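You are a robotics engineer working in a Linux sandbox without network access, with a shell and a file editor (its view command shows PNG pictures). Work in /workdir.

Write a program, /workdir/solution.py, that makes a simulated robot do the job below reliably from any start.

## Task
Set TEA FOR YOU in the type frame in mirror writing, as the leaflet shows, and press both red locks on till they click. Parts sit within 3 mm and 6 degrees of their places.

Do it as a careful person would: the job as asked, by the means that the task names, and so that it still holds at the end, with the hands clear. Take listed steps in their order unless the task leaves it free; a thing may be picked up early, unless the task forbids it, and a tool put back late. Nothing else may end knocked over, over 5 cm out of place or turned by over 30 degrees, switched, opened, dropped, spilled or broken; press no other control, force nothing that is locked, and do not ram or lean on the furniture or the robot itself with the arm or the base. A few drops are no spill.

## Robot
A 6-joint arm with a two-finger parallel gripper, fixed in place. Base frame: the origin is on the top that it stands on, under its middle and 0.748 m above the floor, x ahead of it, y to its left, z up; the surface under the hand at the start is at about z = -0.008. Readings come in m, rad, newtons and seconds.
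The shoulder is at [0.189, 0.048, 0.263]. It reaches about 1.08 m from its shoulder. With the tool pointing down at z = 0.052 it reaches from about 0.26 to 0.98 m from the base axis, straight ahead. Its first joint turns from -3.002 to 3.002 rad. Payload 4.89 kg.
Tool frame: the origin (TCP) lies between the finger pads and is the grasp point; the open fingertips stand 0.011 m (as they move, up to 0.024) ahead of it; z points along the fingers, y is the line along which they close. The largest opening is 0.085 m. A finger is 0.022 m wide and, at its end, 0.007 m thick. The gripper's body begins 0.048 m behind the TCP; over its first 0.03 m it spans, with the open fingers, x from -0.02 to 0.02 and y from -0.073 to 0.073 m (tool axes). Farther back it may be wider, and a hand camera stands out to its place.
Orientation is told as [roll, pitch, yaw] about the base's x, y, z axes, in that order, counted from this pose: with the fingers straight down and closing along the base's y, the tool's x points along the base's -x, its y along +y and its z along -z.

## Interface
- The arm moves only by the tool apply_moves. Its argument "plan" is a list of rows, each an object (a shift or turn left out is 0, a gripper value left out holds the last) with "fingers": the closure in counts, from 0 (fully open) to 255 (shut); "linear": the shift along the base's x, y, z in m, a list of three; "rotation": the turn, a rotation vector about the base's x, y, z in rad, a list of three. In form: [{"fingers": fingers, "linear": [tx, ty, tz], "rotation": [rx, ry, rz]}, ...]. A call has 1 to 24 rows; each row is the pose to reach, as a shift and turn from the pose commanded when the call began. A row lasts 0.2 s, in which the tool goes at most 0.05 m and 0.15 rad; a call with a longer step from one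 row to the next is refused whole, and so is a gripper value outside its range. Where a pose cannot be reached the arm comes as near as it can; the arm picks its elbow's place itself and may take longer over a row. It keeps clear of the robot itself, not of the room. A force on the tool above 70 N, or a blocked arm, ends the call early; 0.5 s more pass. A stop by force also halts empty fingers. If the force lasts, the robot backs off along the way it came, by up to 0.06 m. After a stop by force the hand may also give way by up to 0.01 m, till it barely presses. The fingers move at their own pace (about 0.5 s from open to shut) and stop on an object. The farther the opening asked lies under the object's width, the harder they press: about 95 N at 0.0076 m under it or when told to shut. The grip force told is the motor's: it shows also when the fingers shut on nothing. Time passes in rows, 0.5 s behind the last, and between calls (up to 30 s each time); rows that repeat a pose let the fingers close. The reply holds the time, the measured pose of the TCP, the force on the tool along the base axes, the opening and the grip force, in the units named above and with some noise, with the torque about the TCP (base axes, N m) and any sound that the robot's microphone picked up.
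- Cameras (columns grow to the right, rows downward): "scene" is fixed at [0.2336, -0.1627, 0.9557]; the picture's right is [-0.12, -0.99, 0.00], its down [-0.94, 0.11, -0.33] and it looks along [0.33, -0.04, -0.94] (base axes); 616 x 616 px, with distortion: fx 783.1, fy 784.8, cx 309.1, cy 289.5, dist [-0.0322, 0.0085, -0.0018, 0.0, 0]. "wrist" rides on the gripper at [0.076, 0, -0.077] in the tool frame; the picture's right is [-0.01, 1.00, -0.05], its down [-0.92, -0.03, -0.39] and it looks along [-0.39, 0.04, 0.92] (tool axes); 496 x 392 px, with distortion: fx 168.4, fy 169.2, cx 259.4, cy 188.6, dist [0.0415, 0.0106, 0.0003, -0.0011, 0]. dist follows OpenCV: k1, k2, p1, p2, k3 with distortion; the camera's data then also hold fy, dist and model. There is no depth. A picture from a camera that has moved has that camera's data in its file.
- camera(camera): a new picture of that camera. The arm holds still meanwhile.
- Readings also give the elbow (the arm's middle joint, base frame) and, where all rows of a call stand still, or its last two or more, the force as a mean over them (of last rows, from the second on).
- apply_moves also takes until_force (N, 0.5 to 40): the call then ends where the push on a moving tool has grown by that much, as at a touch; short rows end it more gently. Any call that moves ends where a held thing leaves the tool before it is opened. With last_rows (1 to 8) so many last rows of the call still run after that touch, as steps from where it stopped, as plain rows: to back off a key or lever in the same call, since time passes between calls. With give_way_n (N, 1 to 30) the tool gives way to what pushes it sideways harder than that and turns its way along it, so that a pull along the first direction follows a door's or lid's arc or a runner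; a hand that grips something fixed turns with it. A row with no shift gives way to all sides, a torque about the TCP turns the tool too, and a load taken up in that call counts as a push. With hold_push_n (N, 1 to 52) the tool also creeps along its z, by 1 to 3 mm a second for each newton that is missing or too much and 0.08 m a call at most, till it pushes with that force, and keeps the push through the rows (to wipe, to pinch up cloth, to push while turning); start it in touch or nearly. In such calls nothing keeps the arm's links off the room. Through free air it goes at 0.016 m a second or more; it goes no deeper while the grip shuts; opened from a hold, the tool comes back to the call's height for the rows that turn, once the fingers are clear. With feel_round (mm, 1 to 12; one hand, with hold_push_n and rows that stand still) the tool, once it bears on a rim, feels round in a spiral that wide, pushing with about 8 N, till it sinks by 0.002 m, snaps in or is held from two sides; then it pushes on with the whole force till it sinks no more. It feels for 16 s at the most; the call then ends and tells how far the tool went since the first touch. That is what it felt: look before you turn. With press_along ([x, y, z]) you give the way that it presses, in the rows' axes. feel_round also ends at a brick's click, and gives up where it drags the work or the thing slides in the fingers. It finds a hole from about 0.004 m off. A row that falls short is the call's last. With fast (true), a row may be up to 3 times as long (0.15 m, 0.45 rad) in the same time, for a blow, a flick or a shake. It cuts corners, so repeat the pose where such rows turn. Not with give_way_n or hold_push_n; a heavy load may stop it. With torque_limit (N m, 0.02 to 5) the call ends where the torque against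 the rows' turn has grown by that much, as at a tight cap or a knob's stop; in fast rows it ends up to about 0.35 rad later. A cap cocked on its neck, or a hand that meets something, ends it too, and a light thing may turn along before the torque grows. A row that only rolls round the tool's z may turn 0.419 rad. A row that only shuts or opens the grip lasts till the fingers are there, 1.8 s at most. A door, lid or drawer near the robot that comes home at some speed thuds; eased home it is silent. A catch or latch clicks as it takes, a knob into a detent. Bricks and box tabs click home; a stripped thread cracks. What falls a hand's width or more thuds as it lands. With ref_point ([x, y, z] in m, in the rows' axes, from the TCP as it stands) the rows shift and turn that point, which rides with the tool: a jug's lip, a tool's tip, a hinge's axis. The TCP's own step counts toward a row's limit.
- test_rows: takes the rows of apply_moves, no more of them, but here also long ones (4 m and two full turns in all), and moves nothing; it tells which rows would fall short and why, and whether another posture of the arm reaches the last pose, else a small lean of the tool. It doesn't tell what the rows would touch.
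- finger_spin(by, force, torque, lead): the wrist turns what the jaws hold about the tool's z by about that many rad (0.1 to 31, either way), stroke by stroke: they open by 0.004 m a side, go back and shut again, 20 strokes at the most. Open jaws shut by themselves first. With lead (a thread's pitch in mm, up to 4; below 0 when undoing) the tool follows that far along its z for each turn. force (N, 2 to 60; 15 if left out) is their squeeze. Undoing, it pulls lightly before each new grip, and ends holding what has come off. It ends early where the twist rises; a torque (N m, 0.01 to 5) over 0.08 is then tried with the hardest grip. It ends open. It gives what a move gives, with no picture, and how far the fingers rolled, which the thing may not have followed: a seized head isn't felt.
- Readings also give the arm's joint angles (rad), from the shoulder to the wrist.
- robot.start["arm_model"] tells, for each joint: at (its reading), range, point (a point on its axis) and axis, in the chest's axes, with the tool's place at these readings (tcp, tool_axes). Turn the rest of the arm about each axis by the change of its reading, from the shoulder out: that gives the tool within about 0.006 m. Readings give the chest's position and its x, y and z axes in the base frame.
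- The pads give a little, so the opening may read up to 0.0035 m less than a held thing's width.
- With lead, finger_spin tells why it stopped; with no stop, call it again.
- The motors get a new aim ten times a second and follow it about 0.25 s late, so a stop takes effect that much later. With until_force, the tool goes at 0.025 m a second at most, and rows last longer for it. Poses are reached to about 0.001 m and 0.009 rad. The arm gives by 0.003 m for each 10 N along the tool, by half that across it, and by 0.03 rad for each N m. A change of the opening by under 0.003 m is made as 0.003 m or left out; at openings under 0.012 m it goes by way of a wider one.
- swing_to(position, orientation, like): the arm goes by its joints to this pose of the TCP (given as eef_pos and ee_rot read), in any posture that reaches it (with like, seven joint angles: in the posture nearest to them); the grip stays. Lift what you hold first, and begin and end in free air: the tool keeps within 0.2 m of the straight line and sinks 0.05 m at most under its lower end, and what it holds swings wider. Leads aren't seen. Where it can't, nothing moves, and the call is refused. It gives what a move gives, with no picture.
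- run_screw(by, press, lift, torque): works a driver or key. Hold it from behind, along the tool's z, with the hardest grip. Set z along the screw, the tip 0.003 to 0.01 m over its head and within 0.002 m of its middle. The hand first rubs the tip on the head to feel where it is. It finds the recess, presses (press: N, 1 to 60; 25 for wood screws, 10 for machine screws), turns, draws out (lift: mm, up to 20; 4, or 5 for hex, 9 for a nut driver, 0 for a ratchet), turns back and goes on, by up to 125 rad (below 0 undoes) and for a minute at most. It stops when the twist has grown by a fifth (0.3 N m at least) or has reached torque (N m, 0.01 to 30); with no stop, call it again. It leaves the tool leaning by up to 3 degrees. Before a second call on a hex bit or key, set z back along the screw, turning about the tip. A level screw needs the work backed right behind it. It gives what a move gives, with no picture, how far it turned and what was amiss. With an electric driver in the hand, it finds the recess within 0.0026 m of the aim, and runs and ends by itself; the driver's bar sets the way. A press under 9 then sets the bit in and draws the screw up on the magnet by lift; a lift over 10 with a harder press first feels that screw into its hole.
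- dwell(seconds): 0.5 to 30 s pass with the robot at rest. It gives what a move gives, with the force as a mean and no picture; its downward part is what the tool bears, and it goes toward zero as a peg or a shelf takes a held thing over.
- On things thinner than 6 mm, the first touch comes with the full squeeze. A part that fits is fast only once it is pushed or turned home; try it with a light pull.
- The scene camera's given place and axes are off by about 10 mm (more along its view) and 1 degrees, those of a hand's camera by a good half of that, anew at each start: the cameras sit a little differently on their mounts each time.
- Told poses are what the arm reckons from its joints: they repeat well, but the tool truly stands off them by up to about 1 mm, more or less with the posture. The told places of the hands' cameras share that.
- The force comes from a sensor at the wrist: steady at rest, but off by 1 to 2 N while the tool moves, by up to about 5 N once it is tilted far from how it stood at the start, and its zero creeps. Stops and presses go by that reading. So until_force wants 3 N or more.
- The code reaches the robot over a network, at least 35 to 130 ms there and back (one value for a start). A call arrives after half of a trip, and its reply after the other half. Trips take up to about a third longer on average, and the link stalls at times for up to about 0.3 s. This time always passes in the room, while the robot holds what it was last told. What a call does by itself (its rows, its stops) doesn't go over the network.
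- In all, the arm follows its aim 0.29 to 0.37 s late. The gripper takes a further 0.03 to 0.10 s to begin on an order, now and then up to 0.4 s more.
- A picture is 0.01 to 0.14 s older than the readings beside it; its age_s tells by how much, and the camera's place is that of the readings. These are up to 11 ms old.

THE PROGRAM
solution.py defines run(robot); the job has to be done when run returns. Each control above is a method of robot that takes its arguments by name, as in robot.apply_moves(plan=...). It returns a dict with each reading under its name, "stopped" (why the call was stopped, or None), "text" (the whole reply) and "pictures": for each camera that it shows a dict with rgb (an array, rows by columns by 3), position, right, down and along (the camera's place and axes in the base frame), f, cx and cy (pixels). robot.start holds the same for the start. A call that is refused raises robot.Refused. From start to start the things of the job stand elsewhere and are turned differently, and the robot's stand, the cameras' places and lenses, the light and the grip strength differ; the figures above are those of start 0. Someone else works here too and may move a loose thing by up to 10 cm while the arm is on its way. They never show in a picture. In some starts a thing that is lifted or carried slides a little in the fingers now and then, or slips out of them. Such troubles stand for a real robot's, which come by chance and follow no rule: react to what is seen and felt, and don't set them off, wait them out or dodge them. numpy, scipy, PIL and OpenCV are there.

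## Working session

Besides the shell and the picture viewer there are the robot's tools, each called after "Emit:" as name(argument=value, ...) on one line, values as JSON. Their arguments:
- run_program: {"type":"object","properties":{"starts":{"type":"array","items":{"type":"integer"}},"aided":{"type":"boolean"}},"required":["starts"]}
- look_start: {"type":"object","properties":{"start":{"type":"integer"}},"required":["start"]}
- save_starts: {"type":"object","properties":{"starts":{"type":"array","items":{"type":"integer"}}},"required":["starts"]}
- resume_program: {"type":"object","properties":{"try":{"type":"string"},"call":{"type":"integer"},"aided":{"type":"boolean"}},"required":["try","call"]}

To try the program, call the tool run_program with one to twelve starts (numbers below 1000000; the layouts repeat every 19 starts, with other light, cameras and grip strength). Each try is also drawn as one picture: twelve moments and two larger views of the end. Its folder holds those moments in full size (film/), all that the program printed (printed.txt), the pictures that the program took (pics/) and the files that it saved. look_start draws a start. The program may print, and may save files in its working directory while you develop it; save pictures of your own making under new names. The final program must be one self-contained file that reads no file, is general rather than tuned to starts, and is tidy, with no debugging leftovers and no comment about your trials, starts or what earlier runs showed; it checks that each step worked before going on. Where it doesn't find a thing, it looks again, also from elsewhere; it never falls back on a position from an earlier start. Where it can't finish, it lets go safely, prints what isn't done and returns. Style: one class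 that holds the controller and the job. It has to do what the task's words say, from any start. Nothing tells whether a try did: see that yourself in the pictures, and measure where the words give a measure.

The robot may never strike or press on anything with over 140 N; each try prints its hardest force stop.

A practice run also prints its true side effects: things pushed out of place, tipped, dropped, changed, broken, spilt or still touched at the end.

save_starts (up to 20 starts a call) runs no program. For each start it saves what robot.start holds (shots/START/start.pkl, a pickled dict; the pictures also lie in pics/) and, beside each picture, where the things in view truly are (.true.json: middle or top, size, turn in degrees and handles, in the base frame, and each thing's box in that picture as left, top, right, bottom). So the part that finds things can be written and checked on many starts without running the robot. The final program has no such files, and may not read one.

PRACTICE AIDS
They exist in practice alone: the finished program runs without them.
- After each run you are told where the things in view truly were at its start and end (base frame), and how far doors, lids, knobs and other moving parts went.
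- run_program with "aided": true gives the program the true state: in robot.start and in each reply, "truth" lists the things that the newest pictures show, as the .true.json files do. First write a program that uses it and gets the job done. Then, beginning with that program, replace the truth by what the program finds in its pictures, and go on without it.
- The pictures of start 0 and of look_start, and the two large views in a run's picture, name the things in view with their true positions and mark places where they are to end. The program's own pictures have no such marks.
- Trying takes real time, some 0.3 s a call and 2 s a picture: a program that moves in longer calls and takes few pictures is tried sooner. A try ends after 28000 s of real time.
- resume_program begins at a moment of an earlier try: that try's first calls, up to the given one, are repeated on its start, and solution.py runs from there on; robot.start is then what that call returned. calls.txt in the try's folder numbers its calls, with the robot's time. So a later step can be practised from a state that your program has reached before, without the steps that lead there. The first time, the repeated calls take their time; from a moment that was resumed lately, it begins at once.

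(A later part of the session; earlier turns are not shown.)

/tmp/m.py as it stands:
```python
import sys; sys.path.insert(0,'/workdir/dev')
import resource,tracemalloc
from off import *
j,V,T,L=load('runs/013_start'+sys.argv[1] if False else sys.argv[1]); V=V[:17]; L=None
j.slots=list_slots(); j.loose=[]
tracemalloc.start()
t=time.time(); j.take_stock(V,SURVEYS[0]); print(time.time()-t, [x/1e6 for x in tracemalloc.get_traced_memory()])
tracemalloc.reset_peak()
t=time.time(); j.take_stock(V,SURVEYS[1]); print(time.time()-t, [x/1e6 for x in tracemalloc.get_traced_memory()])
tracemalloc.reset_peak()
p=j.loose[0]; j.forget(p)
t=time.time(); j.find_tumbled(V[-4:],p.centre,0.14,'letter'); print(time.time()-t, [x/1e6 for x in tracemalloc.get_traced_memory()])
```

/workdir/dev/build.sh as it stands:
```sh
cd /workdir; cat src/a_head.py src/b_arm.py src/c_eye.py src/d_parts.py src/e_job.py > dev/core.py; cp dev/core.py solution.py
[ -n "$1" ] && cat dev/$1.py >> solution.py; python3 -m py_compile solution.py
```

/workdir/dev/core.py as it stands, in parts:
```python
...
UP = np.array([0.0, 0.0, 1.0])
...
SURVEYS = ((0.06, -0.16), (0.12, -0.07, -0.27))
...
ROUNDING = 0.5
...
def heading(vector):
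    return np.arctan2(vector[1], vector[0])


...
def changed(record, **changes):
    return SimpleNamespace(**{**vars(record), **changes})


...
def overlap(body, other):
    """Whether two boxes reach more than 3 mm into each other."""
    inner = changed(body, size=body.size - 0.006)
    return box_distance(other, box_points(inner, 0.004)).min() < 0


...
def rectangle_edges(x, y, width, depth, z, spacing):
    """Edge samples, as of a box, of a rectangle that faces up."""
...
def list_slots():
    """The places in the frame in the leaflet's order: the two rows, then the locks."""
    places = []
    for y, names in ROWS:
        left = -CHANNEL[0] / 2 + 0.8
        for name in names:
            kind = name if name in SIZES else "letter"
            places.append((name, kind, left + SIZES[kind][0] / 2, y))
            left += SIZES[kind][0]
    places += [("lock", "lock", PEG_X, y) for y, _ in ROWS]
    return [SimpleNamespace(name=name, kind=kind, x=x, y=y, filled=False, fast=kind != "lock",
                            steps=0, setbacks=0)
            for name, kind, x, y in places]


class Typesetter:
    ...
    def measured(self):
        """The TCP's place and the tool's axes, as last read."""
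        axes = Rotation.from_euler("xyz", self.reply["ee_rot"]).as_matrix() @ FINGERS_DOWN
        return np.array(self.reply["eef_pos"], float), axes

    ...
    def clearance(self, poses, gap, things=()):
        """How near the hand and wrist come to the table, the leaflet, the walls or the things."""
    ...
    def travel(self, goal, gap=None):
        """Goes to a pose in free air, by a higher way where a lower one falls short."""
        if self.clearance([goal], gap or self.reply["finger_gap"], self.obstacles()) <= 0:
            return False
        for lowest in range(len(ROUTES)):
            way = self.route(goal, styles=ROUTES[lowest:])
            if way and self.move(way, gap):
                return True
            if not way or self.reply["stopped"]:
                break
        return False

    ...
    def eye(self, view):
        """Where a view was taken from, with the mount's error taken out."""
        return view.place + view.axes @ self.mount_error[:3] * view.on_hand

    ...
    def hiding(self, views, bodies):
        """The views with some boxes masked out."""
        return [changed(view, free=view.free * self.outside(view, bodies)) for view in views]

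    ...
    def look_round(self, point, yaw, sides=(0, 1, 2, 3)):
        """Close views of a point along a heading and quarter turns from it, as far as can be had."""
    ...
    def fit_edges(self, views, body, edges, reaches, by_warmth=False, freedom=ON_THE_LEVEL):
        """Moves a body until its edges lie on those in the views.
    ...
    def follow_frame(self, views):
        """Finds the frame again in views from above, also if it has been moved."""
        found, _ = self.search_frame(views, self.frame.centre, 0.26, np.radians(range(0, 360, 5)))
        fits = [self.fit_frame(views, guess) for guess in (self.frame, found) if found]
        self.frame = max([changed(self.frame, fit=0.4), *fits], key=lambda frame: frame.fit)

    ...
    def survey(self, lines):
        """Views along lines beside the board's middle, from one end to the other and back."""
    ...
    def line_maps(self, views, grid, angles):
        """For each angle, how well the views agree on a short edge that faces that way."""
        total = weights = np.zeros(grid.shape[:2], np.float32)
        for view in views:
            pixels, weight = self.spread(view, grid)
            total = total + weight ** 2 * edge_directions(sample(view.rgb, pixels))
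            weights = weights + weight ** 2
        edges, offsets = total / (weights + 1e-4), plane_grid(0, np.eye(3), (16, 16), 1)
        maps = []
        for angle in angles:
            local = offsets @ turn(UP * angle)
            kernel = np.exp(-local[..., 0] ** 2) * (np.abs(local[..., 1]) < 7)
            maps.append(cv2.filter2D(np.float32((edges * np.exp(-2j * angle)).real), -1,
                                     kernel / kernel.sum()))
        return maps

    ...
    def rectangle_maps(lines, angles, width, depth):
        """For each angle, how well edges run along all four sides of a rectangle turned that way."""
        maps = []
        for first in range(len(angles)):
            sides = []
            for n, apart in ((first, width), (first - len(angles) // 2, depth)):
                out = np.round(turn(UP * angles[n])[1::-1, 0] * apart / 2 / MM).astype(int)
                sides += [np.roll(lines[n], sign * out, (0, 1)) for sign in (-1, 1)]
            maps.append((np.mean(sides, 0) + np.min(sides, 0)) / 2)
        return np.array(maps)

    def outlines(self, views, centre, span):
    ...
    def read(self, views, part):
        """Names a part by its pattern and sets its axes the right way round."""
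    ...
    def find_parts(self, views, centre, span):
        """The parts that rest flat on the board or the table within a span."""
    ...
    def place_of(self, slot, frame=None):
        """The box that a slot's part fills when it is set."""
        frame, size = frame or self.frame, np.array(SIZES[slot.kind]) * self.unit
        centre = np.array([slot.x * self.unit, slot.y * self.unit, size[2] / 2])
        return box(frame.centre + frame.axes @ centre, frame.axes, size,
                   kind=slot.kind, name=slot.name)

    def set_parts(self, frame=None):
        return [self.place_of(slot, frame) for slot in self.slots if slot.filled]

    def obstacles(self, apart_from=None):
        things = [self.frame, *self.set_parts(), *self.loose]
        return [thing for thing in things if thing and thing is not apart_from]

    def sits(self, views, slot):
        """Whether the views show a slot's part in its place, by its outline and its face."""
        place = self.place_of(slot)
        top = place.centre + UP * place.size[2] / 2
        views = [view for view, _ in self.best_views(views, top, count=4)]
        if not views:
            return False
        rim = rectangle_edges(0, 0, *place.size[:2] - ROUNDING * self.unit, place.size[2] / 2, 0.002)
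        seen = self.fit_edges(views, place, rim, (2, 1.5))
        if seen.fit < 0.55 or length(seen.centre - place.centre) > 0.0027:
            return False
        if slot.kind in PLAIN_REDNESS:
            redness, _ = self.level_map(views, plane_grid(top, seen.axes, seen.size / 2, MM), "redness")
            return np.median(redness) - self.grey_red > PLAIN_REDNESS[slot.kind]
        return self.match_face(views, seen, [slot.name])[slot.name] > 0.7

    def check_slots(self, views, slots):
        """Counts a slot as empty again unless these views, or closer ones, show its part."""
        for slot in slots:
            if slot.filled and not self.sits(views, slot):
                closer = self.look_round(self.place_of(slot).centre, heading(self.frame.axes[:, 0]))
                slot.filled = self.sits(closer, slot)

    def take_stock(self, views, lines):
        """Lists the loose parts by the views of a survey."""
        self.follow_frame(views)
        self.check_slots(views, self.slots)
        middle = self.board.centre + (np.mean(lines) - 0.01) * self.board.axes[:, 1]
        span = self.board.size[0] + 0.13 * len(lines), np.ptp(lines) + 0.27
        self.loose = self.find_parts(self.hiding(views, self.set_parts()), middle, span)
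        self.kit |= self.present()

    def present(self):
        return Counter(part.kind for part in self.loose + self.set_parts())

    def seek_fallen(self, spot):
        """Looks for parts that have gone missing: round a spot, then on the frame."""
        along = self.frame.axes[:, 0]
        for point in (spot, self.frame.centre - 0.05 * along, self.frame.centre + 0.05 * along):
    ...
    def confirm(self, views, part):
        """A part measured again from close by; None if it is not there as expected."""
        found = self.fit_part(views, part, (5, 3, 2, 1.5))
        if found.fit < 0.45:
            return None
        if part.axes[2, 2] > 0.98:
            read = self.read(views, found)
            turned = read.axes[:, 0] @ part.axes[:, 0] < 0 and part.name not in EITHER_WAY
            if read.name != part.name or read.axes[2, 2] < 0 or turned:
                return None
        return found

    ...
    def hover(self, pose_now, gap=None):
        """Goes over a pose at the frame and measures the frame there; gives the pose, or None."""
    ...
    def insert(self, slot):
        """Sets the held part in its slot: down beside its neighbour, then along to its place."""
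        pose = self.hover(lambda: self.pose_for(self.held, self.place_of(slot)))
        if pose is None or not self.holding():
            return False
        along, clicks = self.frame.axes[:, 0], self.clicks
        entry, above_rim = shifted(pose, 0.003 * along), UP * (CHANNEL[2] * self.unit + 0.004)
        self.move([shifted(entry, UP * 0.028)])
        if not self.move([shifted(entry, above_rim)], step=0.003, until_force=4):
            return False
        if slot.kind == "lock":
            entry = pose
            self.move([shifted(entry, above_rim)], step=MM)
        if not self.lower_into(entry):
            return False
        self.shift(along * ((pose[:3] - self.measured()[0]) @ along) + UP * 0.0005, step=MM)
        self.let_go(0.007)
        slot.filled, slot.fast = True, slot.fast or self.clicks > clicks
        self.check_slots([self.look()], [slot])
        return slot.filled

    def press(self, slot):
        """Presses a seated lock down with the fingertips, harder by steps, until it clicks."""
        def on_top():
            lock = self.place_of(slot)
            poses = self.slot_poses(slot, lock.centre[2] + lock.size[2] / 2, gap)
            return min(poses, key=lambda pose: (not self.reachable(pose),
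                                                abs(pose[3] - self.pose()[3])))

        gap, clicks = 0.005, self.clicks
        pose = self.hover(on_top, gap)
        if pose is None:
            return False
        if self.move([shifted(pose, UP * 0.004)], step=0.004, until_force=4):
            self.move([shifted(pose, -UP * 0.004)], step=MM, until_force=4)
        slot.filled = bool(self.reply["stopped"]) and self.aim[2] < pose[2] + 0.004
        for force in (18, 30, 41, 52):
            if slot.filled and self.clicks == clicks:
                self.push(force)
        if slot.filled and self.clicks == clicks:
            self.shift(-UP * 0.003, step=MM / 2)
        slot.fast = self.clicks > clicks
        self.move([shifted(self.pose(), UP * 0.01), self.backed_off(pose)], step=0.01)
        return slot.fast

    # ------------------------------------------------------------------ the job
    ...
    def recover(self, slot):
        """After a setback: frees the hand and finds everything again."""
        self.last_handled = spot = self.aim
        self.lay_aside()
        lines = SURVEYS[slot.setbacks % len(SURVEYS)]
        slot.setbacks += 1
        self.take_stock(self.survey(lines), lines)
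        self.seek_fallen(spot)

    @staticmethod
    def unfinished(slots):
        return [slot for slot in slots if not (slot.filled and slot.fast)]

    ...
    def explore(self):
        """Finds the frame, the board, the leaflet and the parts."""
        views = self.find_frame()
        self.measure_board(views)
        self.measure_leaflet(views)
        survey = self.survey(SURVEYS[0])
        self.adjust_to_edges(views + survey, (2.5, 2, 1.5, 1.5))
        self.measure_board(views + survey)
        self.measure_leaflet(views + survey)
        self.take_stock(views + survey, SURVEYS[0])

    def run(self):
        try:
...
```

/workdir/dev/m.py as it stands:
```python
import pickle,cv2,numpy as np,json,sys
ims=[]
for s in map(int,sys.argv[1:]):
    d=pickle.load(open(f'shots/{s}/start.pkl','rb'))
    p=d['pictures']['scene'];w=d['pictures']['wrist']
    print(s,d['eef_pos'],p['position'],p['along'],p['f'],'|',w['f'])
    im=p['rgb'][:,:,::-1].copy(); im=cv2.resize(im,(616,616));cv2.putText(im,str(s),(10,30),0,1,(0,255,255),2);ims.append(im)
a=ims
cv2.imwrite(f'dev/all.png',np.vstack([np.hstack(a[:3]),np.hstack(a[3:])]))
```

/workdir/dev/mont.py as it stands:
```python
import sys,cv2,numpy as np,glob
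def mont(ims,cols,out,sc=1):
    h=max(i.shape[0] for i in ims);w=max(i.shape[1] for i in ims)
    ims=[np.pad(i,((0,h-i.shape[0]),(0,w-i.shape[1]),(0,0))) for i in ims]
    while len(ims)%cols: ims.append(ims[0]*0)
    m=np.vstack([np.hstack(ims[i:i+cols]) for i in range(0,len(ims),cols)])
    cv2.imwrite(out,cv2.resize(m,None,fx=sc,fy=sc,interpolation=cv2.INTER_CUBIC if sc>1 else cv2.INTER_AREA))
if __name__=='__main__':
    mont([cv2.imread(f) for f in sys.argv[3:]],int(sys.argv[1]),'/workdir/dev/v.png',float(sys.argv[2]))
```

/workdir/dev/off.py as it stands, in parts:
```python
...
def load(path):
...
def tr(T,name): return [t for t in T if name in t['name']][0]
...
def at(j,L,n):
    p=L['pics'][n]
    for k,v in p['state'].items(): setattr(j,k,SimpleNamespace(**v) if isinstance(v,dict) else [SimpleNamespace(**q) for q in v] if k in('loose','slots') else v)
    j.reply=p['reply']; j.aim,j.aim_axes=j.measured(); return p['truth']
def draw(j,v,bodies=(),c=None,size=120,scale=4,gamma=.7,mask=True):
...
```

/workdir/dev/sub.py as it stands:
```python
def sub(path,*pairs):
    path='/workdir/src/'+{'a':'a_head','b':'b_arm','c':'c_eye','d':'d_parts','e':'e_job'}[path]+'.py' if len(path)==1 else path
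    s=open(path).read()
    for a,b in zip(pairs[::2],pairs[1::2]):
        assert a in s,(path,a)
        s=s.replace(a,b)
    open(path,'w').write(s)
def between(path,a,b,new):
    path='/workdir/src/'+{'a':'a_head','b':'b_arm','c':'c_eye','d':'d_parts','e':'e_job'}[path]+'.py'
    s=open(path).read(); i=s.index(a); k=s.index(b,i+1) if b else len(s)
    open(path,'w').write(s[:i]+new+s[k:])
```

```bash
cd /workdir && for r in runs/018_start* runs/016_start*; do echo "#### $r"; grep -n -A14 'advance <lock>' $r/trace.txt 2>/dev/null | grep -E 'push|STOP|lower' | cut -c1-220; done; grep STOCK runs/016_start5/trace.txt runs/016_start12/trace.txt
```

```text
#### runs/018_start10
#### runs/018_start11
151-      STOP 1104.9 {'hold_push_n': 8, 'feel_round': 2} stopped in row 6: it sank and bears again, or is held from two sides; the commanded pose is now the measured o | heard snap F [0.6, -0.5, 1.0] gap 0.0232
152-     push 8 {'feel_round': 2} [-1.   0.8 -7.7] [0.6, -0.5, 1.0]
153-     lower True [-0.4  0.4  0.2]
164-     lower True [0.2 0.  1.3]
167-     push 18 {} [ 0.5  0.1 -0.4] [0.1, 3.3, 19.7]
168-     push 30 {} [0.2 0.2 0. ] [-0.8, 5.4, 29.8]
169-      STOP 1191.4 {'hold_push_n': 41} stopped in row 4: the force on the tool passed its limit at 74 N (the readings are from after the stop); the c | heard snap F [-0.2, 0.8, 2.2] gap 0.0
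170-     push 41 {} [-0.8  0.2 -0.9] [-0.2, 0.8, 2.2]
#### runs/018_start17
151-     lower True [-0.2  0.1  1.8]
154-      STOP 983.1 {'hold_push_n': 18} None | heard snap F [-3.0, 2.1, 16.5] gap 0.0017
155-     push 18 {} [ 0.2 -0.5 -1.4] [-3.0, 2.1, 16.5]
166-      STOP 1038.7 {'hold_push_n': 8, 'feel_round': 2} stopped in row 6: it sank and bears again, or is held from two sides; the commanded pose is now the measured o | heard snap F [-0.2, -0.9, 1.5] gap 0.0229
167-     push 8 {'feel_round': 2} [ 0.3  0.3 -7.8] [-0.2, -0.9, 1.5]
168-     lower True [-0.2 -0.1 -0. ]
#### runs/018_start3
175-     lower True [-0.1  0.3  1.1]
178-      STOP 1231.5 {'hold_push_n': 18} None | heard snap F [-0.3, -3.7, 17.7] gap 0.0052
179-     push 18 {} [-0.1  0.1 -1.5] [-0.3, -3.7, 17.7]
190-      STOP 1295.1 {'until_force': 4} stopped in row 14: the force on the tool changed by as much as was asked; the commanded pose now lies on the r | heard snap F [1.7, 0.9, 0.6] gap 0.0224
191-     lower True [-0.1  0.  -0.1]
#### runs/018_start4
146-     lower True [0.1 0.3 1.2]
149-      STOP 987.1 {'hold_push_n': 18} None | heard snap F [-3.8, 3.3, 18.6] gap 0.0041
150-     push 18 {} [ 0.1 -0.3 -1.3] [-3.8, 3.3, 18.6]
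165-     lower True [0.6 0.1 1.3]
168-      STOP 1082.0 {'hold_push_n': 18} None | heard snap F [-2.8, 3.4, 18.8] gap 0.003
169-     push 18 {} [ 0.  -0.1 -1.1] [-2.8, 3.4, 18.8]
#### runs/018_start7
169-      STOP 1215.3 {'hold_push_n': 8, 'feel_round': 2} stopped in row 6: it sank and bears again, or is held from two sides; the commanded pose is now the measured o | heard None F [0.8, -0.1, 2.1] gap 0.0223
170-     push 8 {'feel_round': 2} [-0.3 -0.6 -6.3] [0.8, -0.1, 2.1]
171-     lower True [-0.  -0.6  1. ]
188-     lower True [0.6 0.2 1.3]
191-      STOP 1368.2 {'hold_push_n': 18} None | heard snap F [-1.1, 5.9, 19.1] gap 0.0004
192-     push 18 {} [ 0.  -0.3 -1.5] [-1.1, 5.9, 19.1]
223-      STOP 1577.7 {'hold_push_n': 8, 'feel_round': 2} stopped in row 6: it sank and bears again, or is held from two sides; the commanded pose is now the measured o | heard snap F [-0.6, -1.0, 1.2] gap 0.0223
224-     push 8 {'feel_round': 2} [-0.7  0.4 -7.9] [-0.6, -1.0, 1.2]
225-     lower True [-0.2  0.5  0. ]
#### runs/016_start12
101-     lower True [0.1 0.  1.3]
104-     push 18 {} [-0.   0.2 -0.3] [-1.0, 3.6, 17.2]
105-      STOP 588.5 {'hold_push_n': 30} None | heard snap F [-2.3, 6.9, 31.2] gap 0.0057
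106-     push 30 {} [ 0.5  0.1 -1.1] [-2.3, 6.9, 31.2]
117-     lower True [0.2 0.4 1.4]
120-      STOP 662.2 {'hold_push_n': 18} None | heard snap F [-1.9, 3.6, 18.0] gap 0.0061
121-     push 18 {} [ 0.1 -0.1 -1.2] [-1.9, 3.6, 18.0]
#### runs/016_start25
102-      STOP 598.9 {} stopped in row 13: the held thing left the tool; the commanded pose is now the measured one | heard None F [0.3, -0.4, -0.4] gap 0.0159
132-     lower True [ 0.8 -0.3  1.5]
135-     push 18 {} [ 0.8 -0.2 -0.4] [-1.5, 2.3, 17.8]
136-     push 30 {} [ 0.3 -0.2 -0.2] [-1.3, 4.3, 30.2]
137-     push 41 {} [ 0.2  0.2 -0.2] [-2.4, 6.5, 40.3]
138-      STOP 878.2 {'hold_push_n': 52} None | heard snap F [-3.3, 9.3, 53.0] gap 0.0052
139-     push 52 {} [ 0.2  0.3 -1. ] [-3.3, 9.3, 53.0]
153-     lower True [-0.  -0.4  1.5]
156-     push 18 {} [ 0.2 -0.  -0.2] [0.7, 1.9, 17.3]
157-     push 30 {} [ 0.2  0.1 -0.2] [-0.2, 4.7, 29.9]
158-     push 41 {} [ 0.6  0.3 -0.4] [-1.0, 8.2, 40.6]
159-      STOP 972.1 {'hold_push_n': 52} None | heard snap F [-2.7, 10.7, 51.0] gap 0.0052
160-     push 52 {} [-0.6 -0.2 -0.9] [-2.7, 10.7, 51.0]
#### runs/016_start34
100-      STOP 586.0 {'until_force': 4} stopped in row 14: the force on the tool changed by as much as was asked; the commanded pose now lies on the r | heard snap F [0.0, -0.3, -0.1] gap 0.0227
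101-     lower True [-0.1  0.1  0.2]
116-      STOP 665.5 {'hold_push_n': 8, 'feel_round': 2} stopped in row 6: it sank and bears again, or is held from two sides; the commanded pose is now the measured o | heard snap F [0.7, 1.0, 2.0] gap 0.0227
117-     push 8 {'feel_round': 2} [-1.3 -0.5 -7.8] [0.7, 1.0, 2.0]
118-     lower True [-1.  -0.4  2.1]
#### runs/016_start5
123-      STOP 748.7 {'hold_push_n': 8, 'feel_round': 2} stopped in row 6: it sank and bears again, or is held from two sides; the commanded pose is now the measured o | heard snap F [0.5, 0.0, -0.3] gap 0.0231
124-     push 8 {'feel_round': 2} [ 0.2  1.9 -7.7] [0.5, 0.0, -0.3]
125-     lower True [ 0.5  1.8 -0. ]
136-      STOP 817.9 {'hold_push_n': 8, 'feel_round': 2} stopped in row 6: it sank and bears again, or is held from two sides; the commanded pose is now the measured o | heard None F [-0.2, 0.9, 0.4] gap 0.0231
137-     push 8 {'feel_round': 2} [ 1.8  1.9 -6.3] [-0.2, 0.9, 0.4]
138-     lower True [2.3 2.1 1.5]
141-      STOP 831.2 {'hold_push_n': 18} None | heard snap F [-0.5, 4.8, 17.7] gap 0.0055
142-     push 18 {} [ 0.3  0.5 -1.2] [-0.5, 4.8, 17.7]
runs/016_start5/trace.txt:  STOCK pic 16 leaf:3.0 T:2.8 O:2.8 P:2.7 F:2.7 leaf:2.7 R:2.7 Y:2.7 E:2.6 U:2.5 A:2.3 lock~:1.9 lock~:1.8 space:1.7 space~:1.2 missing []
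runs/016_start5/trace.txt:  STOCK pic 47 leaf:2.8 O:2.8 F:2.7 P:2.7 Y:2.7 R:2.7 U:2.6 O:2.3 lock~:1.8 lock~:1.7 space:1.7 missing ['space']
runs/016_start12/trace.txt:  STOCK pic 16 leaf:2.7 A:2.7 P:2.7 leaf:2.7 T:2.7 F:2.6 R:2.5 L:2.3 E:2.3 O:2.3 U:2.2 O:2.2 lock~:1.7 space:1.7 lock~:1.7 missing []
runs/016_start12/trace.txt:  STOCK pic 47 P:2.6 F:2.6 R:2.5 Y:2.4 O:2.3 L:2.3 lock~:1.8 space:1.7 lock~:1.7 missing []
```

```bash
cd /workdir && ls dev; ls runs; grep -n 'advance <lock>' runs/018_start11/trace.txt runs/016_start25/trace.txt; sed -n 900,927p runs/018_start11/calls.txt; cat dev/harness3.py | tail -30
```

```text
all.png
all0.png
all1.png
all2.png
all3.png
base.py
build.sh
cam.py
core.py
e1.py
e10.py
e11.py
e12.py
e13.py
e14.py
e15.py
e16.py
e17.py
e18.py
e19.py
e2.py
e20.py
e21.py
e22.py
e23.py
e24.py
e3.py
e4.py
e5.py
e6.py
e7.py
e8.py
e9.py
f.py
fails.py
g.py
guesses.pkl
harness0.py
harness1.py
harness2.py
harness3.py
leaf0.png
m.py
mont.py
moved.py
off.py
src_v1
sub.py
t.py
t2.py
t3.py
v.png
x2.npy
002_start1
004_start0
005_start2
006_start2
007_start12
008_start2
009_start2
010_start2
011_start2
012_start12
013_start18
013_start2
013_start25
013_start3
013_start34
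013_start35
013_start4
013_start9
014_start0
015_start12
015_start2
015_start25
015_start34
016_start12
016_start25
016_start34
016_start5
017_start1
017_start28
017_start33
017_start8
018_start10
018_start11
018_start17
018_start3
018_start4
018_start7
runs/018_start11/trace.txt:141:== t1027.3 call 786 advance <lock>
runs/018_start11/trace.txt:146:== t1076.6 call 822 advance <lock>
runs/018_start11/trace.txt:154:== t1109.4 call 846 advance <lock>
runs/018_start11/trace.txt:159:== t1150.8 call 877 advance <lock>
runs/018_start11/trace.txt:165:== t1179.2 call 900 advance <lock>
runs/016_start25/trace.txt:98:== t583.0 call 485 advance <lock>
runs/016_start25/trace.txt:109:== t635.0 call 550 advance <lock>
runs/016_start25/trace.txt:114:== t698.3 call 601 advance <lock>
runs/016_start25/trace.txt:123:== t788.1 call 712 advance <lock>
runs/016_start25/trace.txt:127:== t837.2 call 731 advance <lock>
runs/016_start25/trace.txt:133:== t864.5 call 754 advance <lock>
runs/016_start25/trace.txt:140:== t879.9 call 769 advance <lock>
runs/016_start25/trace.txt:144:== t902.5 call 792 advance <lock>
runs/016_start25/trace.txt:148:== t931.1 call 814 advance <lock>
runs/016_start25/trace.txt:154:== t957.3 call 837 advance <lock>
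900 1179.2 s camera
901 1179.3 s test_rows
902 1179.4 s test_rows
903 1179.5 s test_rows
904 1181.0 s apply_moves
905 1181.9 s apply_moves
906 1182.0 s camera
907 1182.1 s test_rows
908 1182.2 s test_rows
909 1184.3 s apply_moves
910 1186.3 s apply_moves
911 1188.2 s apply_moves
912 1190.1 s apply_moves
913 1191.4 s apply_moves
914 1193.1 s apply_moves
915 1193.2 s test_rows
916 1195.5 s apply_moves
917 1196.4 s apply_moves
918 1196.5 s camera
919 1196.5 s test_rows
920 1200.1 s apply_moves
921 1201.0 s apply_moves
922 1201.1 s camera
923 1201.2 s test_rows
924 1204.5 s apply_moves
925 1205.4 s apply_moves
926 1205.4 s camera
927 1206.7 s apply_moves
        elif name=='lower_into': print('     lower',r,(self.measured()[0]-a[0][:3])@self.frame.axes*1e3)
        elif name in('choose','inspect','find_tumbled'): print('  ',name,'pic',len(self.robot.pics)-1,'->',brief(r),self.true(r) if r and name!='choose' else '')
        elif name=='travel':
            if not r and 'look_from' not in [f.name for f in traceback.extract_stack()]: print('   travel -> False',brief(a[0]))
        elif r is None or r is False or r is np.False_: print('  ',name,'->',r)
        if name=='advance' and not r: self.fails.append(a[0].name)
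        return r
    setattr(Dbg,name,g)
for _n in('advance','choose','inspect','find_tumbled','plan_move','pick','put_down','hover','insert','press','lower_into','travel'):
    if hasattr(Dbg,_n): traced(_n)
def run(robot):
    spy=Spy(robot); j=globals().get('Job',Dbg)(spy); j.fails=[]; t=time.process_time()
    import io,sys,contextlib
    buf=io.StringIO()
    with contextlib.redirect_stdout(buf):
        try: j.run()
        except Exception: traceback.print_exc(file=buf)
    open('trace.txt','w').write(buf.getvalue())
    pickle.dump(dict(start=dict(robot.start),pics=spy.pics,truth=[],state=j.state()),open('log.pkl','wb'))
    print(buf.getvalue()[-300:] if 'Traceback' in buf.getvalue() else buf.getvalue().strip().split('\n')[-1])
    print('cpu',round(time.process_time()-t),'pics',len(spy.pics),'tests',spy.tests,'clicks',j.clicks,'fails',j.fails,spy.events,j.verdict())
class Job(Dbg):
    def insert(self,slot):
        if not hasattr(self,'rng'):
            self.rng=np.random.default_rng(int(self.robot.start['pictures']['wrist']['cx']*100)); self.todo=[self.slots[i] for i in self.rng.choice(14,4,replace=False)]
        if any(s is slot for s in self.todo):
            self.todo=[s for s in self.todo if s is not slot]
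            pose=self.pose_for(self.held,self.place_of(slot)); pose[2]=self.board_z+.075; pose[:2]+=self.rng.normal(0,.018,2); pose[3]+=self.rng.normal(0,.3)
            self.travel(pose); self.set_gap(.04); self.held=None; print('   !! THROWN'); self.robot.events.append('throw '+slot.name); return False
        return super().insert(slot)
```

```bash
cd /workdir && sed -n 163,182p runs/018_start7/trace.txt | cut -c1-200; cat > dev/e25.py <<'E'
from off import *
j,V,T,L=load('runs/018_start7'); ims=[]
T=at(j,L,155); s=j.slots[12]; s.filled=True
print(tr(T,'frame')['centre'],tr(T,'frame')['yaw'],j.frame.centre,np.degrees(heading(j.frame.axes[:,0])))
for k in range(2):
  for views in ([V[155]],V[156:160]):
    place=j.place_of(s); rim=rectangle_edges(0,0,*place.size[:2]-ROUNDING*j.unit,place.size[2]/2,.002)
    seen=j.fit_edges(views,place,rim,(2,1.5)); print(seen.fit,(seen.centre-place.centre)@place.axes,j.sits(views,s))
    if k==0: ims+=[draw(j,v,[place,seen],place.centre,70,6) for v in views]
  j.follow_frame(V[156:160]); print(j.frame.centre,np.degrees(heading(j.frame.axes[:,0])),j.frame.fit)
cv2.imwrite('dev/v.png',np.hstack(ims))
E
python3 dev/e25.py
```

```text
     confirm pic 152 -> fit 0.91 moved [-0.3  0.1  0. ] TRUE red lock off [-0.  -0.6  0.3] dyaw 1 tilt 90
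== t1187.0 call 924 advance <lock>
   choose pic 152 -> [lock [ 418.3 -224.4   15.3] yaw-28 up[-0.0, 0.0, 1.0] f0.91 m0.95 s1.82] 
     confirm pic 153 -> fit 0.97 moved [ 1.3 -0.6  0. ] TRUE red lock off [ 0.9 -0.7 -0.3] dyaw -1 tilt 0
     frame pic 154 1 fit 0.98 moved [-0.5  0.3] 0.0 true off [ 0.9 -1.1]
     inhand TRUE red lock off [ 1.4 -0.5  0.2] dyaw -0 tilt 0
      STOP 1215.3 {'hold_push_n': 8, 'feel_round': 2} stopped in row 6: it sank and bears again, or is held from two sides; the commanded pose is now the measured o | heard None F [0.8, -0.1, 2.1] gap
     push 8 {'feel_round': 2} [-0.3 -0.6 -6.3] [0.8, -0.1, 2.1]
     lower True [-0.  -0.6  1. ]
     !! sits False pic 155 lock TRUE red lock off [ 1.5 -1.3  1.2] dyaw -0 tilt 0
     !! sits False pic 159 lock TRUE red lock off [ 1.5 -1.3  1.2] dyaw -0 tilt 0
   insert -> False
   advance -> False
     frame pic 169 10 fit 0.76 moved [ 0.2 -0.4] -0.1 true off [ 0.7 -0.7]
     frame pic 169 10 fit 0.76 moved [ 0.2 -0.4] -0.2 true off [ 0.7 -0.7]
  STOCK pic 169 P:2.7 L:2.6 lock~:1.8 missing {'lock': 1}
   find_tumbled pic 173 -> [lock [ 448.7 -454.1   24. ] yaw-255 up[0.01, -0.01, 1.0] f0.75 m0.55 s1.34] TRUE red lock off [-0.7  0.8  0. ] dyaw 0 tilt 0
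== t1309.9 call 1022 advance <lock>
   plan_move tests 4 ('pick', '[ 450.5 -460.9   48.   104.9   -0. ]', 'put', '[ 468.7 -546.    39.4  -49.4    0.6]')
     confirm pic 174 -> fit 0.69 moved [0.2 0.5 0. ] TRUE red lock off [-1.1  1.1  0. ] dyaw -0 tilt 0
[0.412, -0.402, 0.013] -75.0 [ 0.4128 -0.4008  0.013 ] -74.79143965037443
0.5176925129432717 [-0.0006 -0.0001  0.    ] False
0.5129409455188001 [-0.0003 -0.0004  0.    ] False
[ 0.4126 -0.4013  0.013 ] -74.8877508842323 0.9007086127414422
0.7147775445011855 [0.0007 0.0001 0.    ] True
0.7594122031362645 [0.0005 0.     0.    ] True
[ 0.4126 -0.4013  0.013 ] -74.88517545155325 0.9001589467519052
```

View /workdir/dev/v.png

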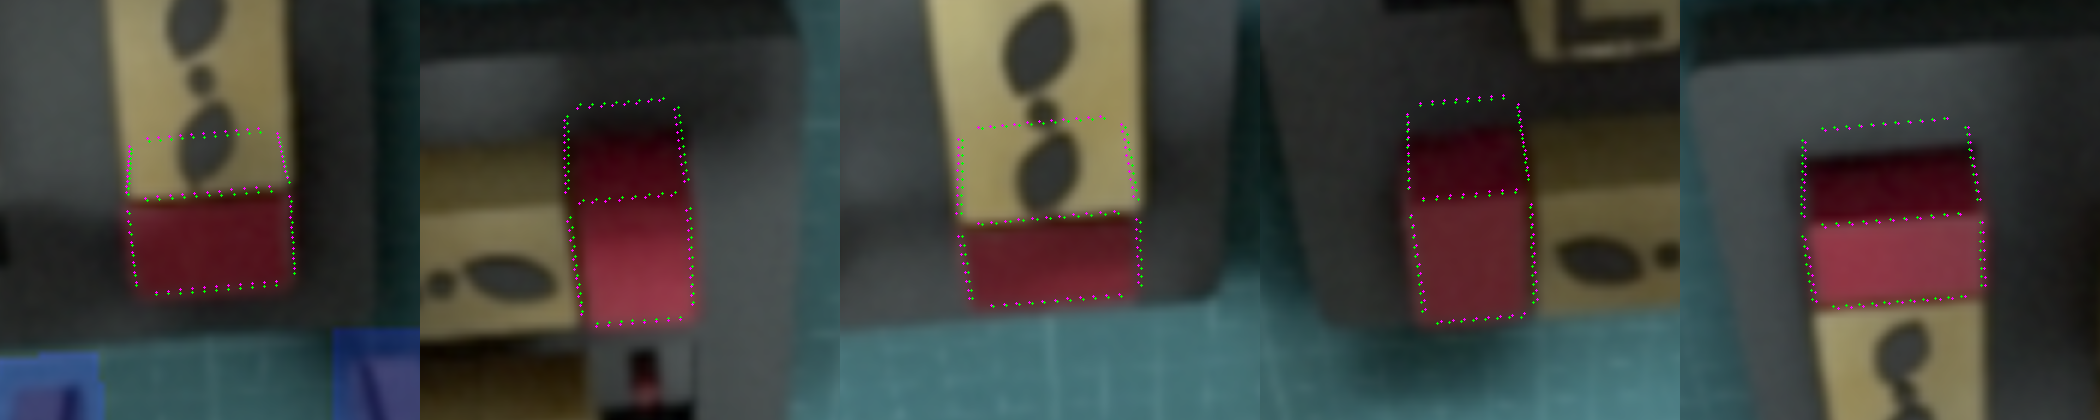

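```bash
cd /workdir && cat dev/e21.py; cat > /tmp/p.py <<'E'
import sys; sys.path.insert(0,'/workdir/dev')
from sub import *
sub('d','''        maps = []
        for first in range(len(angles)):
''','''        maps = np.empty((len(angles), *lines[0].shape), np.float32)
        for first in range(len(angles)):
''','''            maps.append((np.mean(sides, 0) + np.min(sides, 0)) / 2)
        return np.array(maps)
''','''            maps[first] = (np.mean(sides, 0) + np.min(sides, 0)) / 2
        return maps
''')
between('e','    def check_slots(','    def present(','''    def check_slots(self, views, slots):
        """Counts a slot as empty again unless these views, or closer ones, show its part."""
        for slot in slots:
            if slot.filled and not slot.clicked and not self.sits(views, slot):
                closer = self.look_round(self.place_of(slot).centre, heading(self.frame.axes[:, 0]))
                self.follow_frame(closer or views)
                slot.filled = self.sits(closer or views, slot)

    def covered(self, slot):
        """Whether a loose part lies on top of a slot's part."""
        place = self.place_of(slot)
        above = changed(place, centre=place.centre + UP * place.size[2])
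        return any(overlap(above, part) for part in self.loose)

    def take_stock(self, views, lines):
        """Lists the loose parts by the views of a survey."""
        self.follow_frame(views)
        middle = self.board.centre + (np.mean(lines) - 0.01) * self.board.axes[:, 1]
        span = self.board.size[0] + 0.13 * len(lines), np.ptp(lines) + 0.27
        self.loose = self.find_parts(self.hiding(views, self.set_parts()), middle, span)

''')
sub('e','''        self.take_stock(self.survey(lines), lines)
        self.seek_fallen(spot)
''','''        views = self.survey(lines)
        self.take_stock(views, lines)
        self.seek_fallen(spot)
        set_before = len(self.set_parts())
        self.check_slots(views, [other for other in self.slots if not self.covered(other)])
        if len(self.set_parts()) < set_before:
            self.seek_fallen(self.frame.centre)
        self.kit |= self.present()
''','''        self.take_stock(views + survey, SURVEYS[0])
''','''        self.take_stock(views + survey, SURVEYS[0])
        self.kit = self.present()
''','''        slot.filled, slot.fast = True, slot.fast or self.clicks > clicks
''','''        slot.filled, slot.clicked = True, slot.kind == "lock" and self.clicks > clicks
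''','''        slot.fast = self.clicks > clicks
''','''        slot.clicked = self.clicks > clicks
''','''        return slot.fast
''','''        return slot.clicked
''','''if not (slot.filled and slot.fast)]''','''if not (slot.clicked if slot.kind == "lock" else slot.filled)]''',
'''found.fit < 0.45''','''found.fit < 0.58''',
'''self.fit_edges(views, place, rim, (2, 1.5))''','''self.fit_edges(views, place, rim, (3, 2, 1.5))''',
'''gap, clicks = 0.005, self.clicks''','''gap, clicks = 0.0, self.clicks''')
sub('a','''filled=False, fast=kind != "lock",''','''filled=False, clicked=False,''')
E
python3 /tmp/p.py; sh dev/build.sh; grep -n 'fast' src/*.py; grep -h 'confirm pic' runs/01[678]*/trace.txt | grep -o 'fit [0-9.]*' | sort | uniq -c | head -20
```

```text
from off import *
from collections import defaultdict
S=defaultdict(list)
for r in sys.argv[1:]:
    j,V,T,L=load(r); groups=[]
    for n,p in enumerate(L['pics']):
        w=p['why']; tag='after' if w[-2:]==['insert','look'] else 'fv' if 'frame_views' in w else 'survey' if 'survey' in w and 'recover' in w else None
        if tag in('fv','survey') and groups and groups[-1][0]==tag and groups[-1][1][-1]==n-1: groups[-1][1].append(n)
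        elif tag: groups.append((tag,[n]))
    for tag,ns in groups:
        at(j,L,ns[-1]); views=[V[n] for n in ns]
        if tag!='after': j.frame=j.fit_frame(views,j.frame)
        filled=[s for s in j.slots if s.filled]; empty=[s for s in j.slots if not s.filled]; F=j.frame
        for s in (filled[-1:]+empty[:1] if tag in('after','hover') else j.slots):
            j.frame=F; S[tag,bool(s.filled)].append(j.sits(views,s))
            if s.filled:
                j.frame=changed(F,centre=F.centre-UP*.0077); S[tag,'raised'].append(j.sits(views,s))
for k in S: print(k,sum(S[k]),'of',len(S[k]))
      1 fit 0.52
      1 fit 0.64
      1 fit 0.66
      2 fit 0.68
      1 fit 0.69
      1 fit 0.70
      2 fit 0.71
      1 fit 0.72
      1 fit 0.73
      1 fit 0.74
      1 fit 0.76
      2 fit 0.78
      2 fit 0.79
      3 fit 0.80
      3 fit 0.81
      4 fit 0.82
      6 fit 0.83
      5 fit 0.84
      7 fit 0.85
      7 fit 0.86
```

```bash
cd /workdir && python3 dev/e21.py runs/016_start* runs/018_start{3,4,7,11,17}; python3 /tmp/m.py runs/016_start5
cat > dev/resume.py <<'E'
import sys,pickle,base64
L=pickle.load(open(sys.argv[1]+'/log.pkl','rb')); st=L['pics'][int(sys.argv[2])]['state']
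for s in st['slots']: s.setdefault('clicked',s['kind']=='lock' and s.get('fast',False))
s0=dict(L['start']); s0['pictures']={'wrist':{'position':s0['pictures']['wrist']['position']}}
s0={k:s0[k] for k in('pictures','eef_pos','ee_rot')}
open('dev/harness4.py','w').write(open('dev/harness1.py').read()+f'''
import base64
ST,S0=pickle.loads(base64.b64decode({base64.b64encode(pickle.dumps((st,s0)))!r}))
class Job(Dbg):
    def __init__(self,robot):
        s=robot.start; robot.start=S0; super().__init__(robot); robot.start=self.reply=s; self.aim,self.aim_axes=self.measured()
    def explore(self):
        for k,v in ST.items(): setattr(self,k,SimpleNamespace(**v) if isinstance(v,dict) else [SimpleNamespace(**q) for q in v] if k in('loose','slots') else v)
        self.kit=self.present()
''')
E
sed -n 159,175p runs/018_start11/trace.txt | cut -c1-150; sed -n 127,135p runs/016_start25/trace.txt | cut -c1-150
```

```text
('after', True) 128 of 129
('after', 'raised') 22 of 129
('after', False) 2 of 120
('survey', True) 188 of 190
('survey', 'raised') 26 of 190
('survey', False) 3 of 230
('fv', True) 269 of 269
('fv', 'raised') 156 of 269
('fv', False) 0 of 67
31.032305479049683 [0.223784, 172.841041]
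40.69582724571228 [0.248696, 260.013659]
2.362252950668335 [0.248627, 198.14486]
== t1150.8 call 877 advance <lock>
   choose pic 144 -> [lock [ 367.7 -264.1   12.3] yaw-216 up[0.0, 0.0, 1.0] f0.87 m1.00 s1.76] 
     confirm pic 145 -> fit 0.98 moved [0.3 0.4 0. ] TRUE red lock off [ 0.2 -0.2  0.7] dyaw -1 tilt 0
     frame pic 146 1 fit 0.97 moved [-0.1  0. ] 0.1 true off [ 0.1 -0.6]
     inhand TRUE red lock off [ 0.4 -0.1  0.5] dyaw -0 tilt 0
     lower True [0.2 0.  1.3]
== t1179.2 call 900 advance <lock>
     frame pic 148 1 fit 0.95 moved [ 0.3 -0.2] 0.0 true off [-0.2 -0.4]
     push 18 {} [ 0.5  0.1 -0.4] [0.1, 3.3, 19.7]
     push 30 {} [0.2 0.2 0. ] [-0.8, 5.4, 29.8]
      STOP 1191.4 {'hold_push_n': 41} stopped in row 4: the force on the tool passed its limit at 74 N (the readings are from after the stop); the c |
     push 41 {} [-0.8  0.2 -0.9] [-0.2, 0.8, 2.2]
The type is set and both locks have clicked.
== t837.2 call 731 advance <lock>
   choose pic 110 -> [lock [ 416.5 -104.8   15.9] yaw-106 up[-0.0, -0.0, 1.0] f0.91 m0.69 s1.79] 
     confirm pic 111 -> fit 0.96 moved [-0.1 -1.5  0. ] TRUE red lock off [-0.3 -0.5 -0.9] dyaw -0 tilt 0
     frame pic 112 1 fit 0.97 moved [0.  0.2] -0.0 true off [-0.6 -0.2]
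     inhand TRUE red lock off [-0.5 -0.4 -0.2] dyaw -0 tilt 0
     lower True [ 0.8 -0.3  1.5]
== t864.5 call 754 advance <lock>
     frame pic 114 1 fit 0.95 moved [ 0.  -0.2] -0.0 true off [-0.7  0.1]
     push 18 {} [ 0.8 -0.2 -0.4] [-1.5, 2.3, 17.8]
```

```bash
cd /workdir && python3 - <<'E'
import sys; sys.path.insert(0,'/workdir/dev')
from sub import *
sub('e','rim, (3, 2, 1.5))','rim, (2, 1.5))')
E
sh dev/build.sh; python3 dev/e21.py runs/016_start* runs/018_start{3,4,7,11,17}; python3 dev/resume.py runs/018_start11 148; sh dev/build.sh harness4
```

```text
('after', True) 126 of 129
('after', 'raised') 21 of 129
('after', False) 2 of 120
('survey', True) 188 of 190
('survey', 'raised') 16 of 190
('survey', False) 3 of 230
('fv', True) 269 of 269
('fv', 'raised') 141 of 269
('fv', False) 0 of 67
```

Emit:
resume_program(try="018_start11", call=900, aided=true)

```text
start 11: the program ran to its end; ended at 1206 s after 26 calls; force stops 0; side effects: none; picture: runs/019_start11/film.png
truly, at the start (base frame, m): leaf block middle [0.402, -0.65, 0.014], turned 93.0 degrees; letter a block middle [0.36, -0.695, 0.014], turned 166.0 degrees; letter e block middle [0.227, -0.656, 0.014], turned -16.0 degrees; letter t block middle [0.216, -0.399, 0.014], turned 53.0 degrees; leaf block middle [0.49, -0.27, 0.014], turned -84.0 degrees; letter u block middle [0.215, -0.762, 0.002], turned 116.0 degrees; letter o block middle [0.45, -0.644, 0.014], turned -43.0 degrees; letter y block middle [0.331, -0.733, 0.014], turned 142.0 degrees; space block middle [0.501, -0.512, 0.011], turned 35.0 degrees; letter r block middle [0.436, -0.215, 0.014], turned -2.0 degrees; letter o block middle [0.488, -0.375, 0.014], turned -155.0 degrees; letter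 f block middle [0.307, -0.251, 0.014], turned 39.0 degrees; red lock middle [0.324, -0.166, 0.01], turned 61.0 degrees; red lock middle [0.354, -0.628, 0.01], turned -34.0 degrees; leaflet middle [0.632, -0.422, 0.123], turned -85.0 degrees
truly, at the end (base frame, m): leaf block middle [0.367, -0.483, 0.022], turned 94.0 degrees; letter a block middle [0.362, -0.421, 0.022], turned -86.0 degrees; letter e block middle [0.363, -0.439, 0.022], turned -86.0 degrees; letter t block middle [0.365, -0.456, 0.022], turned -86.0 degrees; leaf block middle [0.36, -0.395, 0.022], turned -85.0 degrees; letter u block middle [0.315, -0.389, 0.022], turned -85.0 degrees; letter o block middle [0.322, -0.477, 0.022], turned -85.0 degrees; letter y block middle [0.318, -0.424, 0.022], turned -85.0 degrees; space block middle [0.32, -0.442, 0.019], turned -85.0 degrees; letter r block middle [0.321, -0.459, 0.022], turned -85.0 degrees; letter o block middle [0.317, -0.407, 0.022], turned 95.0 degrees; letter f block middle [0.324, -0.495, 0.022], turned -85.0 degrees; red lock middle [0.326, -0.513, 0.021], turned -85.0 degrees; red lock middle [0.369, -0.51, 0.021], turned -85.0 degrees; type frame middle [0.342, -0.449, 0.01], turned -85.0 degrees; teal project board middle [0.364, -0.446, -0.003], turned -85.0 degrees
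The type is set and both locks have clicked.
cpu 0 pics 4 tests 8 clicks 1 fails [] [] worst [1.3 1. ] bad [('space', 'space block', array([-0.4,  0.6,  0.2]), 180)] (1)
```

```bash
cd /workdir && cat runs/019_start11/trace.txt | cut -c1-200; python3 - <<'E'
import sys; sys.path.insert(0,'/workdir/dev')
from sub import *
sub('e','rim, (2, 1.5))','rim, (3, 2, 1.5), freedom=np.eye(6)[[0, 1, 2, 5]])')
E
sh dev/build.sh; python3 dev/e21.py runs/016_start* runs/018_start{3,4,7,11,17}; python3 dev/resume.py runs/016_start25 114; sh dev/build.sh harness4
```

```text
== t0 call 0 advance <lock>
     frame pic 0 1 fit 0.95 moved [ 0.1 -0.1] 0.0 true off [ 0.  -0.5]
     push 18 {} [ 0.5  0.3 -0.3] [-0.1, 2.7, 19.6]
      STOP 1190.2 {'hold_push_n': 30} None | heard snap F [-1.4, 6.6, 28.8] gap 0.0
     push 30 {} [-0.2  0.  -1.1] [-1.4, 6.6, 28.8]
The type is set and both locks have clicked.
('after', True) 34 of 129
('after', 'raised') 1 of 129
('after', False) 0 of 120
('survey', True) 188 of 190
('survey', 'raised') 29 of 190
('survey', False) 3 of 230
('fv', True) 248 of 269
('fv', 'raised') 76 of 269
('fv', False) 0 of 67
```

Emit:
resume_program(try="016_start25", call=754, aided=true)

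```text
start 25: the program ran to its end; ended at 1016 s after 133 calls; force stops 0; side effects: none; picture: runs/020_start25/film.png
truly, at the start (base frame, m): leaf block middle [0.446, -0.593, 0.017], turned 160.0 degrees; letter a block middle [0.466, -0.652, 0.017], turned 10.0 degrees; letter e block middle [0.249, -0.384, 0.017], turned -142.0 degrees; letter t block middle [0.439, -0.258, 0.017], turned 65.0 degrees; leaf block middle [0.295, -0.225, 0.017], turned 18.0 degrees; letter u block middle [0.267, -0.672, 0.017], turned 6.0 degrees; letter o block middle [0.424, -0.515, 0.017], turned 131.0 degrees; letter y block middle [0.415, -0.376, 0.017], turned 119.0 degrees; space block middle [0.374, -0.196, 0.014], turned 123.0 degrees; letter r block middle [0.148, -0.313, 0.005], turned -58.0 degrees; letter o block middle [0.448, -0.315, 0.017], turned 97.0 degrees; letter f block middle [0.262, -0.282, 0.017], turned -61.0 degrees; red lock middle [0.432, -0.154, 0.013], turned 72.0 degrees; red lock middle [0.406, -0.105, 0.013], turned 112.0 degrees; type frame middle [0.342, -0.418, 0.013], turned -78.0 degrees; teal project board middle [0.362, -0.414, 0.0], turned -78.0 degrees
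truly, at the end (base frame, m): leaf block middle [0.37, -0.449, 0.024], turned 102.0 degrees; letter a block middle [0.358, -0.391, 0.024], turned -78.0 degrees; letter e block middle [0.361, -0.407, 0.024], turned -78.0 degrees; letter t block middle [0.366, -0.424, 0.024], turned -78.0 degrees; leaf block middle [0.352, -0.366, 0.024], turned -78.0 degrees; letter u block middle [0.309, -0.365, 0.024], turned -78.0 degrees; letter o block middle [0.327, -0.448, 0.024], turned 102.0 degrees; letter y block middle [0.317, -0.398, 0.024], turned -78.0 degrees; space block middle [0.32, -0.415, 0.022], turned 102.0 degrees; letter r block middle [0.323, -0.432, 0.024], turned -78.0 degrees; letter o block middle [0.313, -0.382, 0.024], turned 102.0 degrees; letter f block middle [0.331, -0.467, 0.024], turned -78.0 degrees; red lock middle [0.335, -0.483, 0.023], turned 102.0 degrees; red lock middle [0.376, -0.474, 0.023], turned -78.0 degrees; type frame middle [0.343, -0.419, 0.013], turned -78.0 degrees; teal project board middle [0.362, -0.415, 0.0], turned -78.0 degrees
The type is set and both locks have clicked.
cpu 2 pics 14 tests 44 clicks 2 fails [] [] worst [1.8 0. ] bad [] (0)
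```

```bash
cd /workdir && cat runs/020_start25/trace.txt | cut -c1-200
```

```text
== t0 call 0 advance <lock>
     frame pic 0 1 fit 0.98 moved [-0.1 -0.3] 0.1 true off [-0.5  0.2]
     push 18 {} [ 0.8  0.1 -0.1] [0.0, 1.2, 17.3]
     push 30 {} [ 0.3  0.1 -0.2] [-2.0, 2.2, 31.5]
     push 41 {} [ 0.2 -0.  -0.2] [-2.0, 3.8, 39.1]
      STOP 878.2 {'hold_push_n': 52} None | heard snap F [-5.8, 8.3, 52.3] gap 0.0
     push 52 {} [-0.5 -0.1 -0.9] [-5.8, 8.3, 52.3]
== t880.1 call 15 advance <lock>
   choose pic 0 -> [lock [ 375.8 -247.2   15.9] yaw-79 up[-0.0, 0.0, -1.0] f0.89 m0.98 s1.74] 
   plan_move tests 9 ('pick', '[ 379.5 -266.7   32.7  -79.2   49.8]', 'put', '[ 361.3 -259.9   33.5   11.7  -40.1]')
     confirm pic 1 -> fit 0.98 moved [ 0. -0.  0.] TRUE red lock off [0.2 0.3 0.9] dyaw -0 tilt 180
== t902.8 call 38 advance <lock>
   choose pic 1 -> [lock [ 377.7 -256.5   13.6] yaw12 up[-1.0, 0.0, -0.0] f0.89 m0.98 s1.74] 
   plan_move tests 5 ('pick', '[ 389.4 -254.1   35.4 -168.3  -28.6]', 'put', '[ 393.4 -267.1   33.2  -34.2   49.8]')
     confirm pic 2 -> fit 0.99 moved [-0.9 -0.3  0. ] TRUE red lock off [0.6 0.7 0.4] dyaw -72 tilt 90
== t931.4 call 60 advance <lock>
   choose pic 2 -> [lock [ 377.7 -256.5   15.9] yaw-214 up[-0.0, -0.0, 1.0] f0.89 m0.98 s1.74] 
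     confirm pic 3 -> fit 0.99 moved [ 1.2 -0.7  0. ] TRUE red lock off [ 0.   0.2 -0.9] dyaw -0 tilt 0
     frame pic 4 1 fit 0.99 moved [0.4 0.2] 0.0 true off [-0.  -0.2]
     inhand TRUE red lock off [-0.2 -0.2 -0.3] dyaw -0 tilt 0
      STOP 956.9 {'hold_push_n': 8, 'feel_round': 2} stopped in row 6: it sank and bears again, or is held from two sides; the commanded pose is now the measured o | heard None F [0.6, -0.3, 1.3] gap 
     push 8 {'feel_round': 2} [ 0.9  0.7 -6.2] [0.6, -0.3, 1.3]
     lower True [0.7 0.3 1.5]
     !! sits False pic 5 lock TRUE red lock off [ 0.5 -0.4  0.5] dyaw 1 tilt 0
     frame pic 9 4 fit 0.90 moved [0.2 0. ] 0.0 true off [-0.2 -0.3]
     frame pic 9 4 fit 0.89 moved [ 0.2 -0. ] 0.0 true off [-0.2 -0.2]
== t979.9 call 100 advance <lock>
     frame pic 10 1 fit 0.90 moved [-0.3 -0.1] 0.0 true off [ 0.1 -0.2]
     push 18 {} [ 0.4  0.1 -0.2] [-0.9, 3.2, 18.2]
     push 30 {} [ 0.1 -0.  -0.2] [-0.1, 5.5, 30.6]
     push 41 {} [ 0.1  0.1 -0.4] [-1.3, 7.9, 41.1]
      STOP 1000.4 {'hold_push_n': 52} None | heard snap F [-2.1, 11.2, 51.9] gap 0.0
     push 52 {} [-0.1 -0.1 -0.9] [-2.1, 11.2, 51.9]
The type is set and both locks have clicked.
```

```bash
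cd /workdir && python3 - <<'E'
import sys; sys.path.insert(0,'/workdir/dev')
from sub import *
sub('e','rim, (3, 2, 1.5), freedom=np.eye(6)[[0, 1, 2, 5]])','rim, (2, 1.5))',
'lock.size[2] / 2, gap)','lock.size[2] / 2, 0.0)','''        gap, clicks = 0.0, self.clicks
        pose = self.hover(on_top, gap)
''','''        clicks, pose = self.clicks, self.hover(on_top, gap=0.0)
''','with the fingertips, harder','with the shut fingers, harder')
sub('b','''        if self.clearance([goal], gap or self.reply["finger_gap"], self.obstacles()) <= 0:''',
'''        opening = self.reply["finger_gap"] if gap is None else gap
        if self.clearance([goal], opening, self.obstacles()) <= 0:''')
E
sh dev/build.sh harness1
```

```text
(no output)
```

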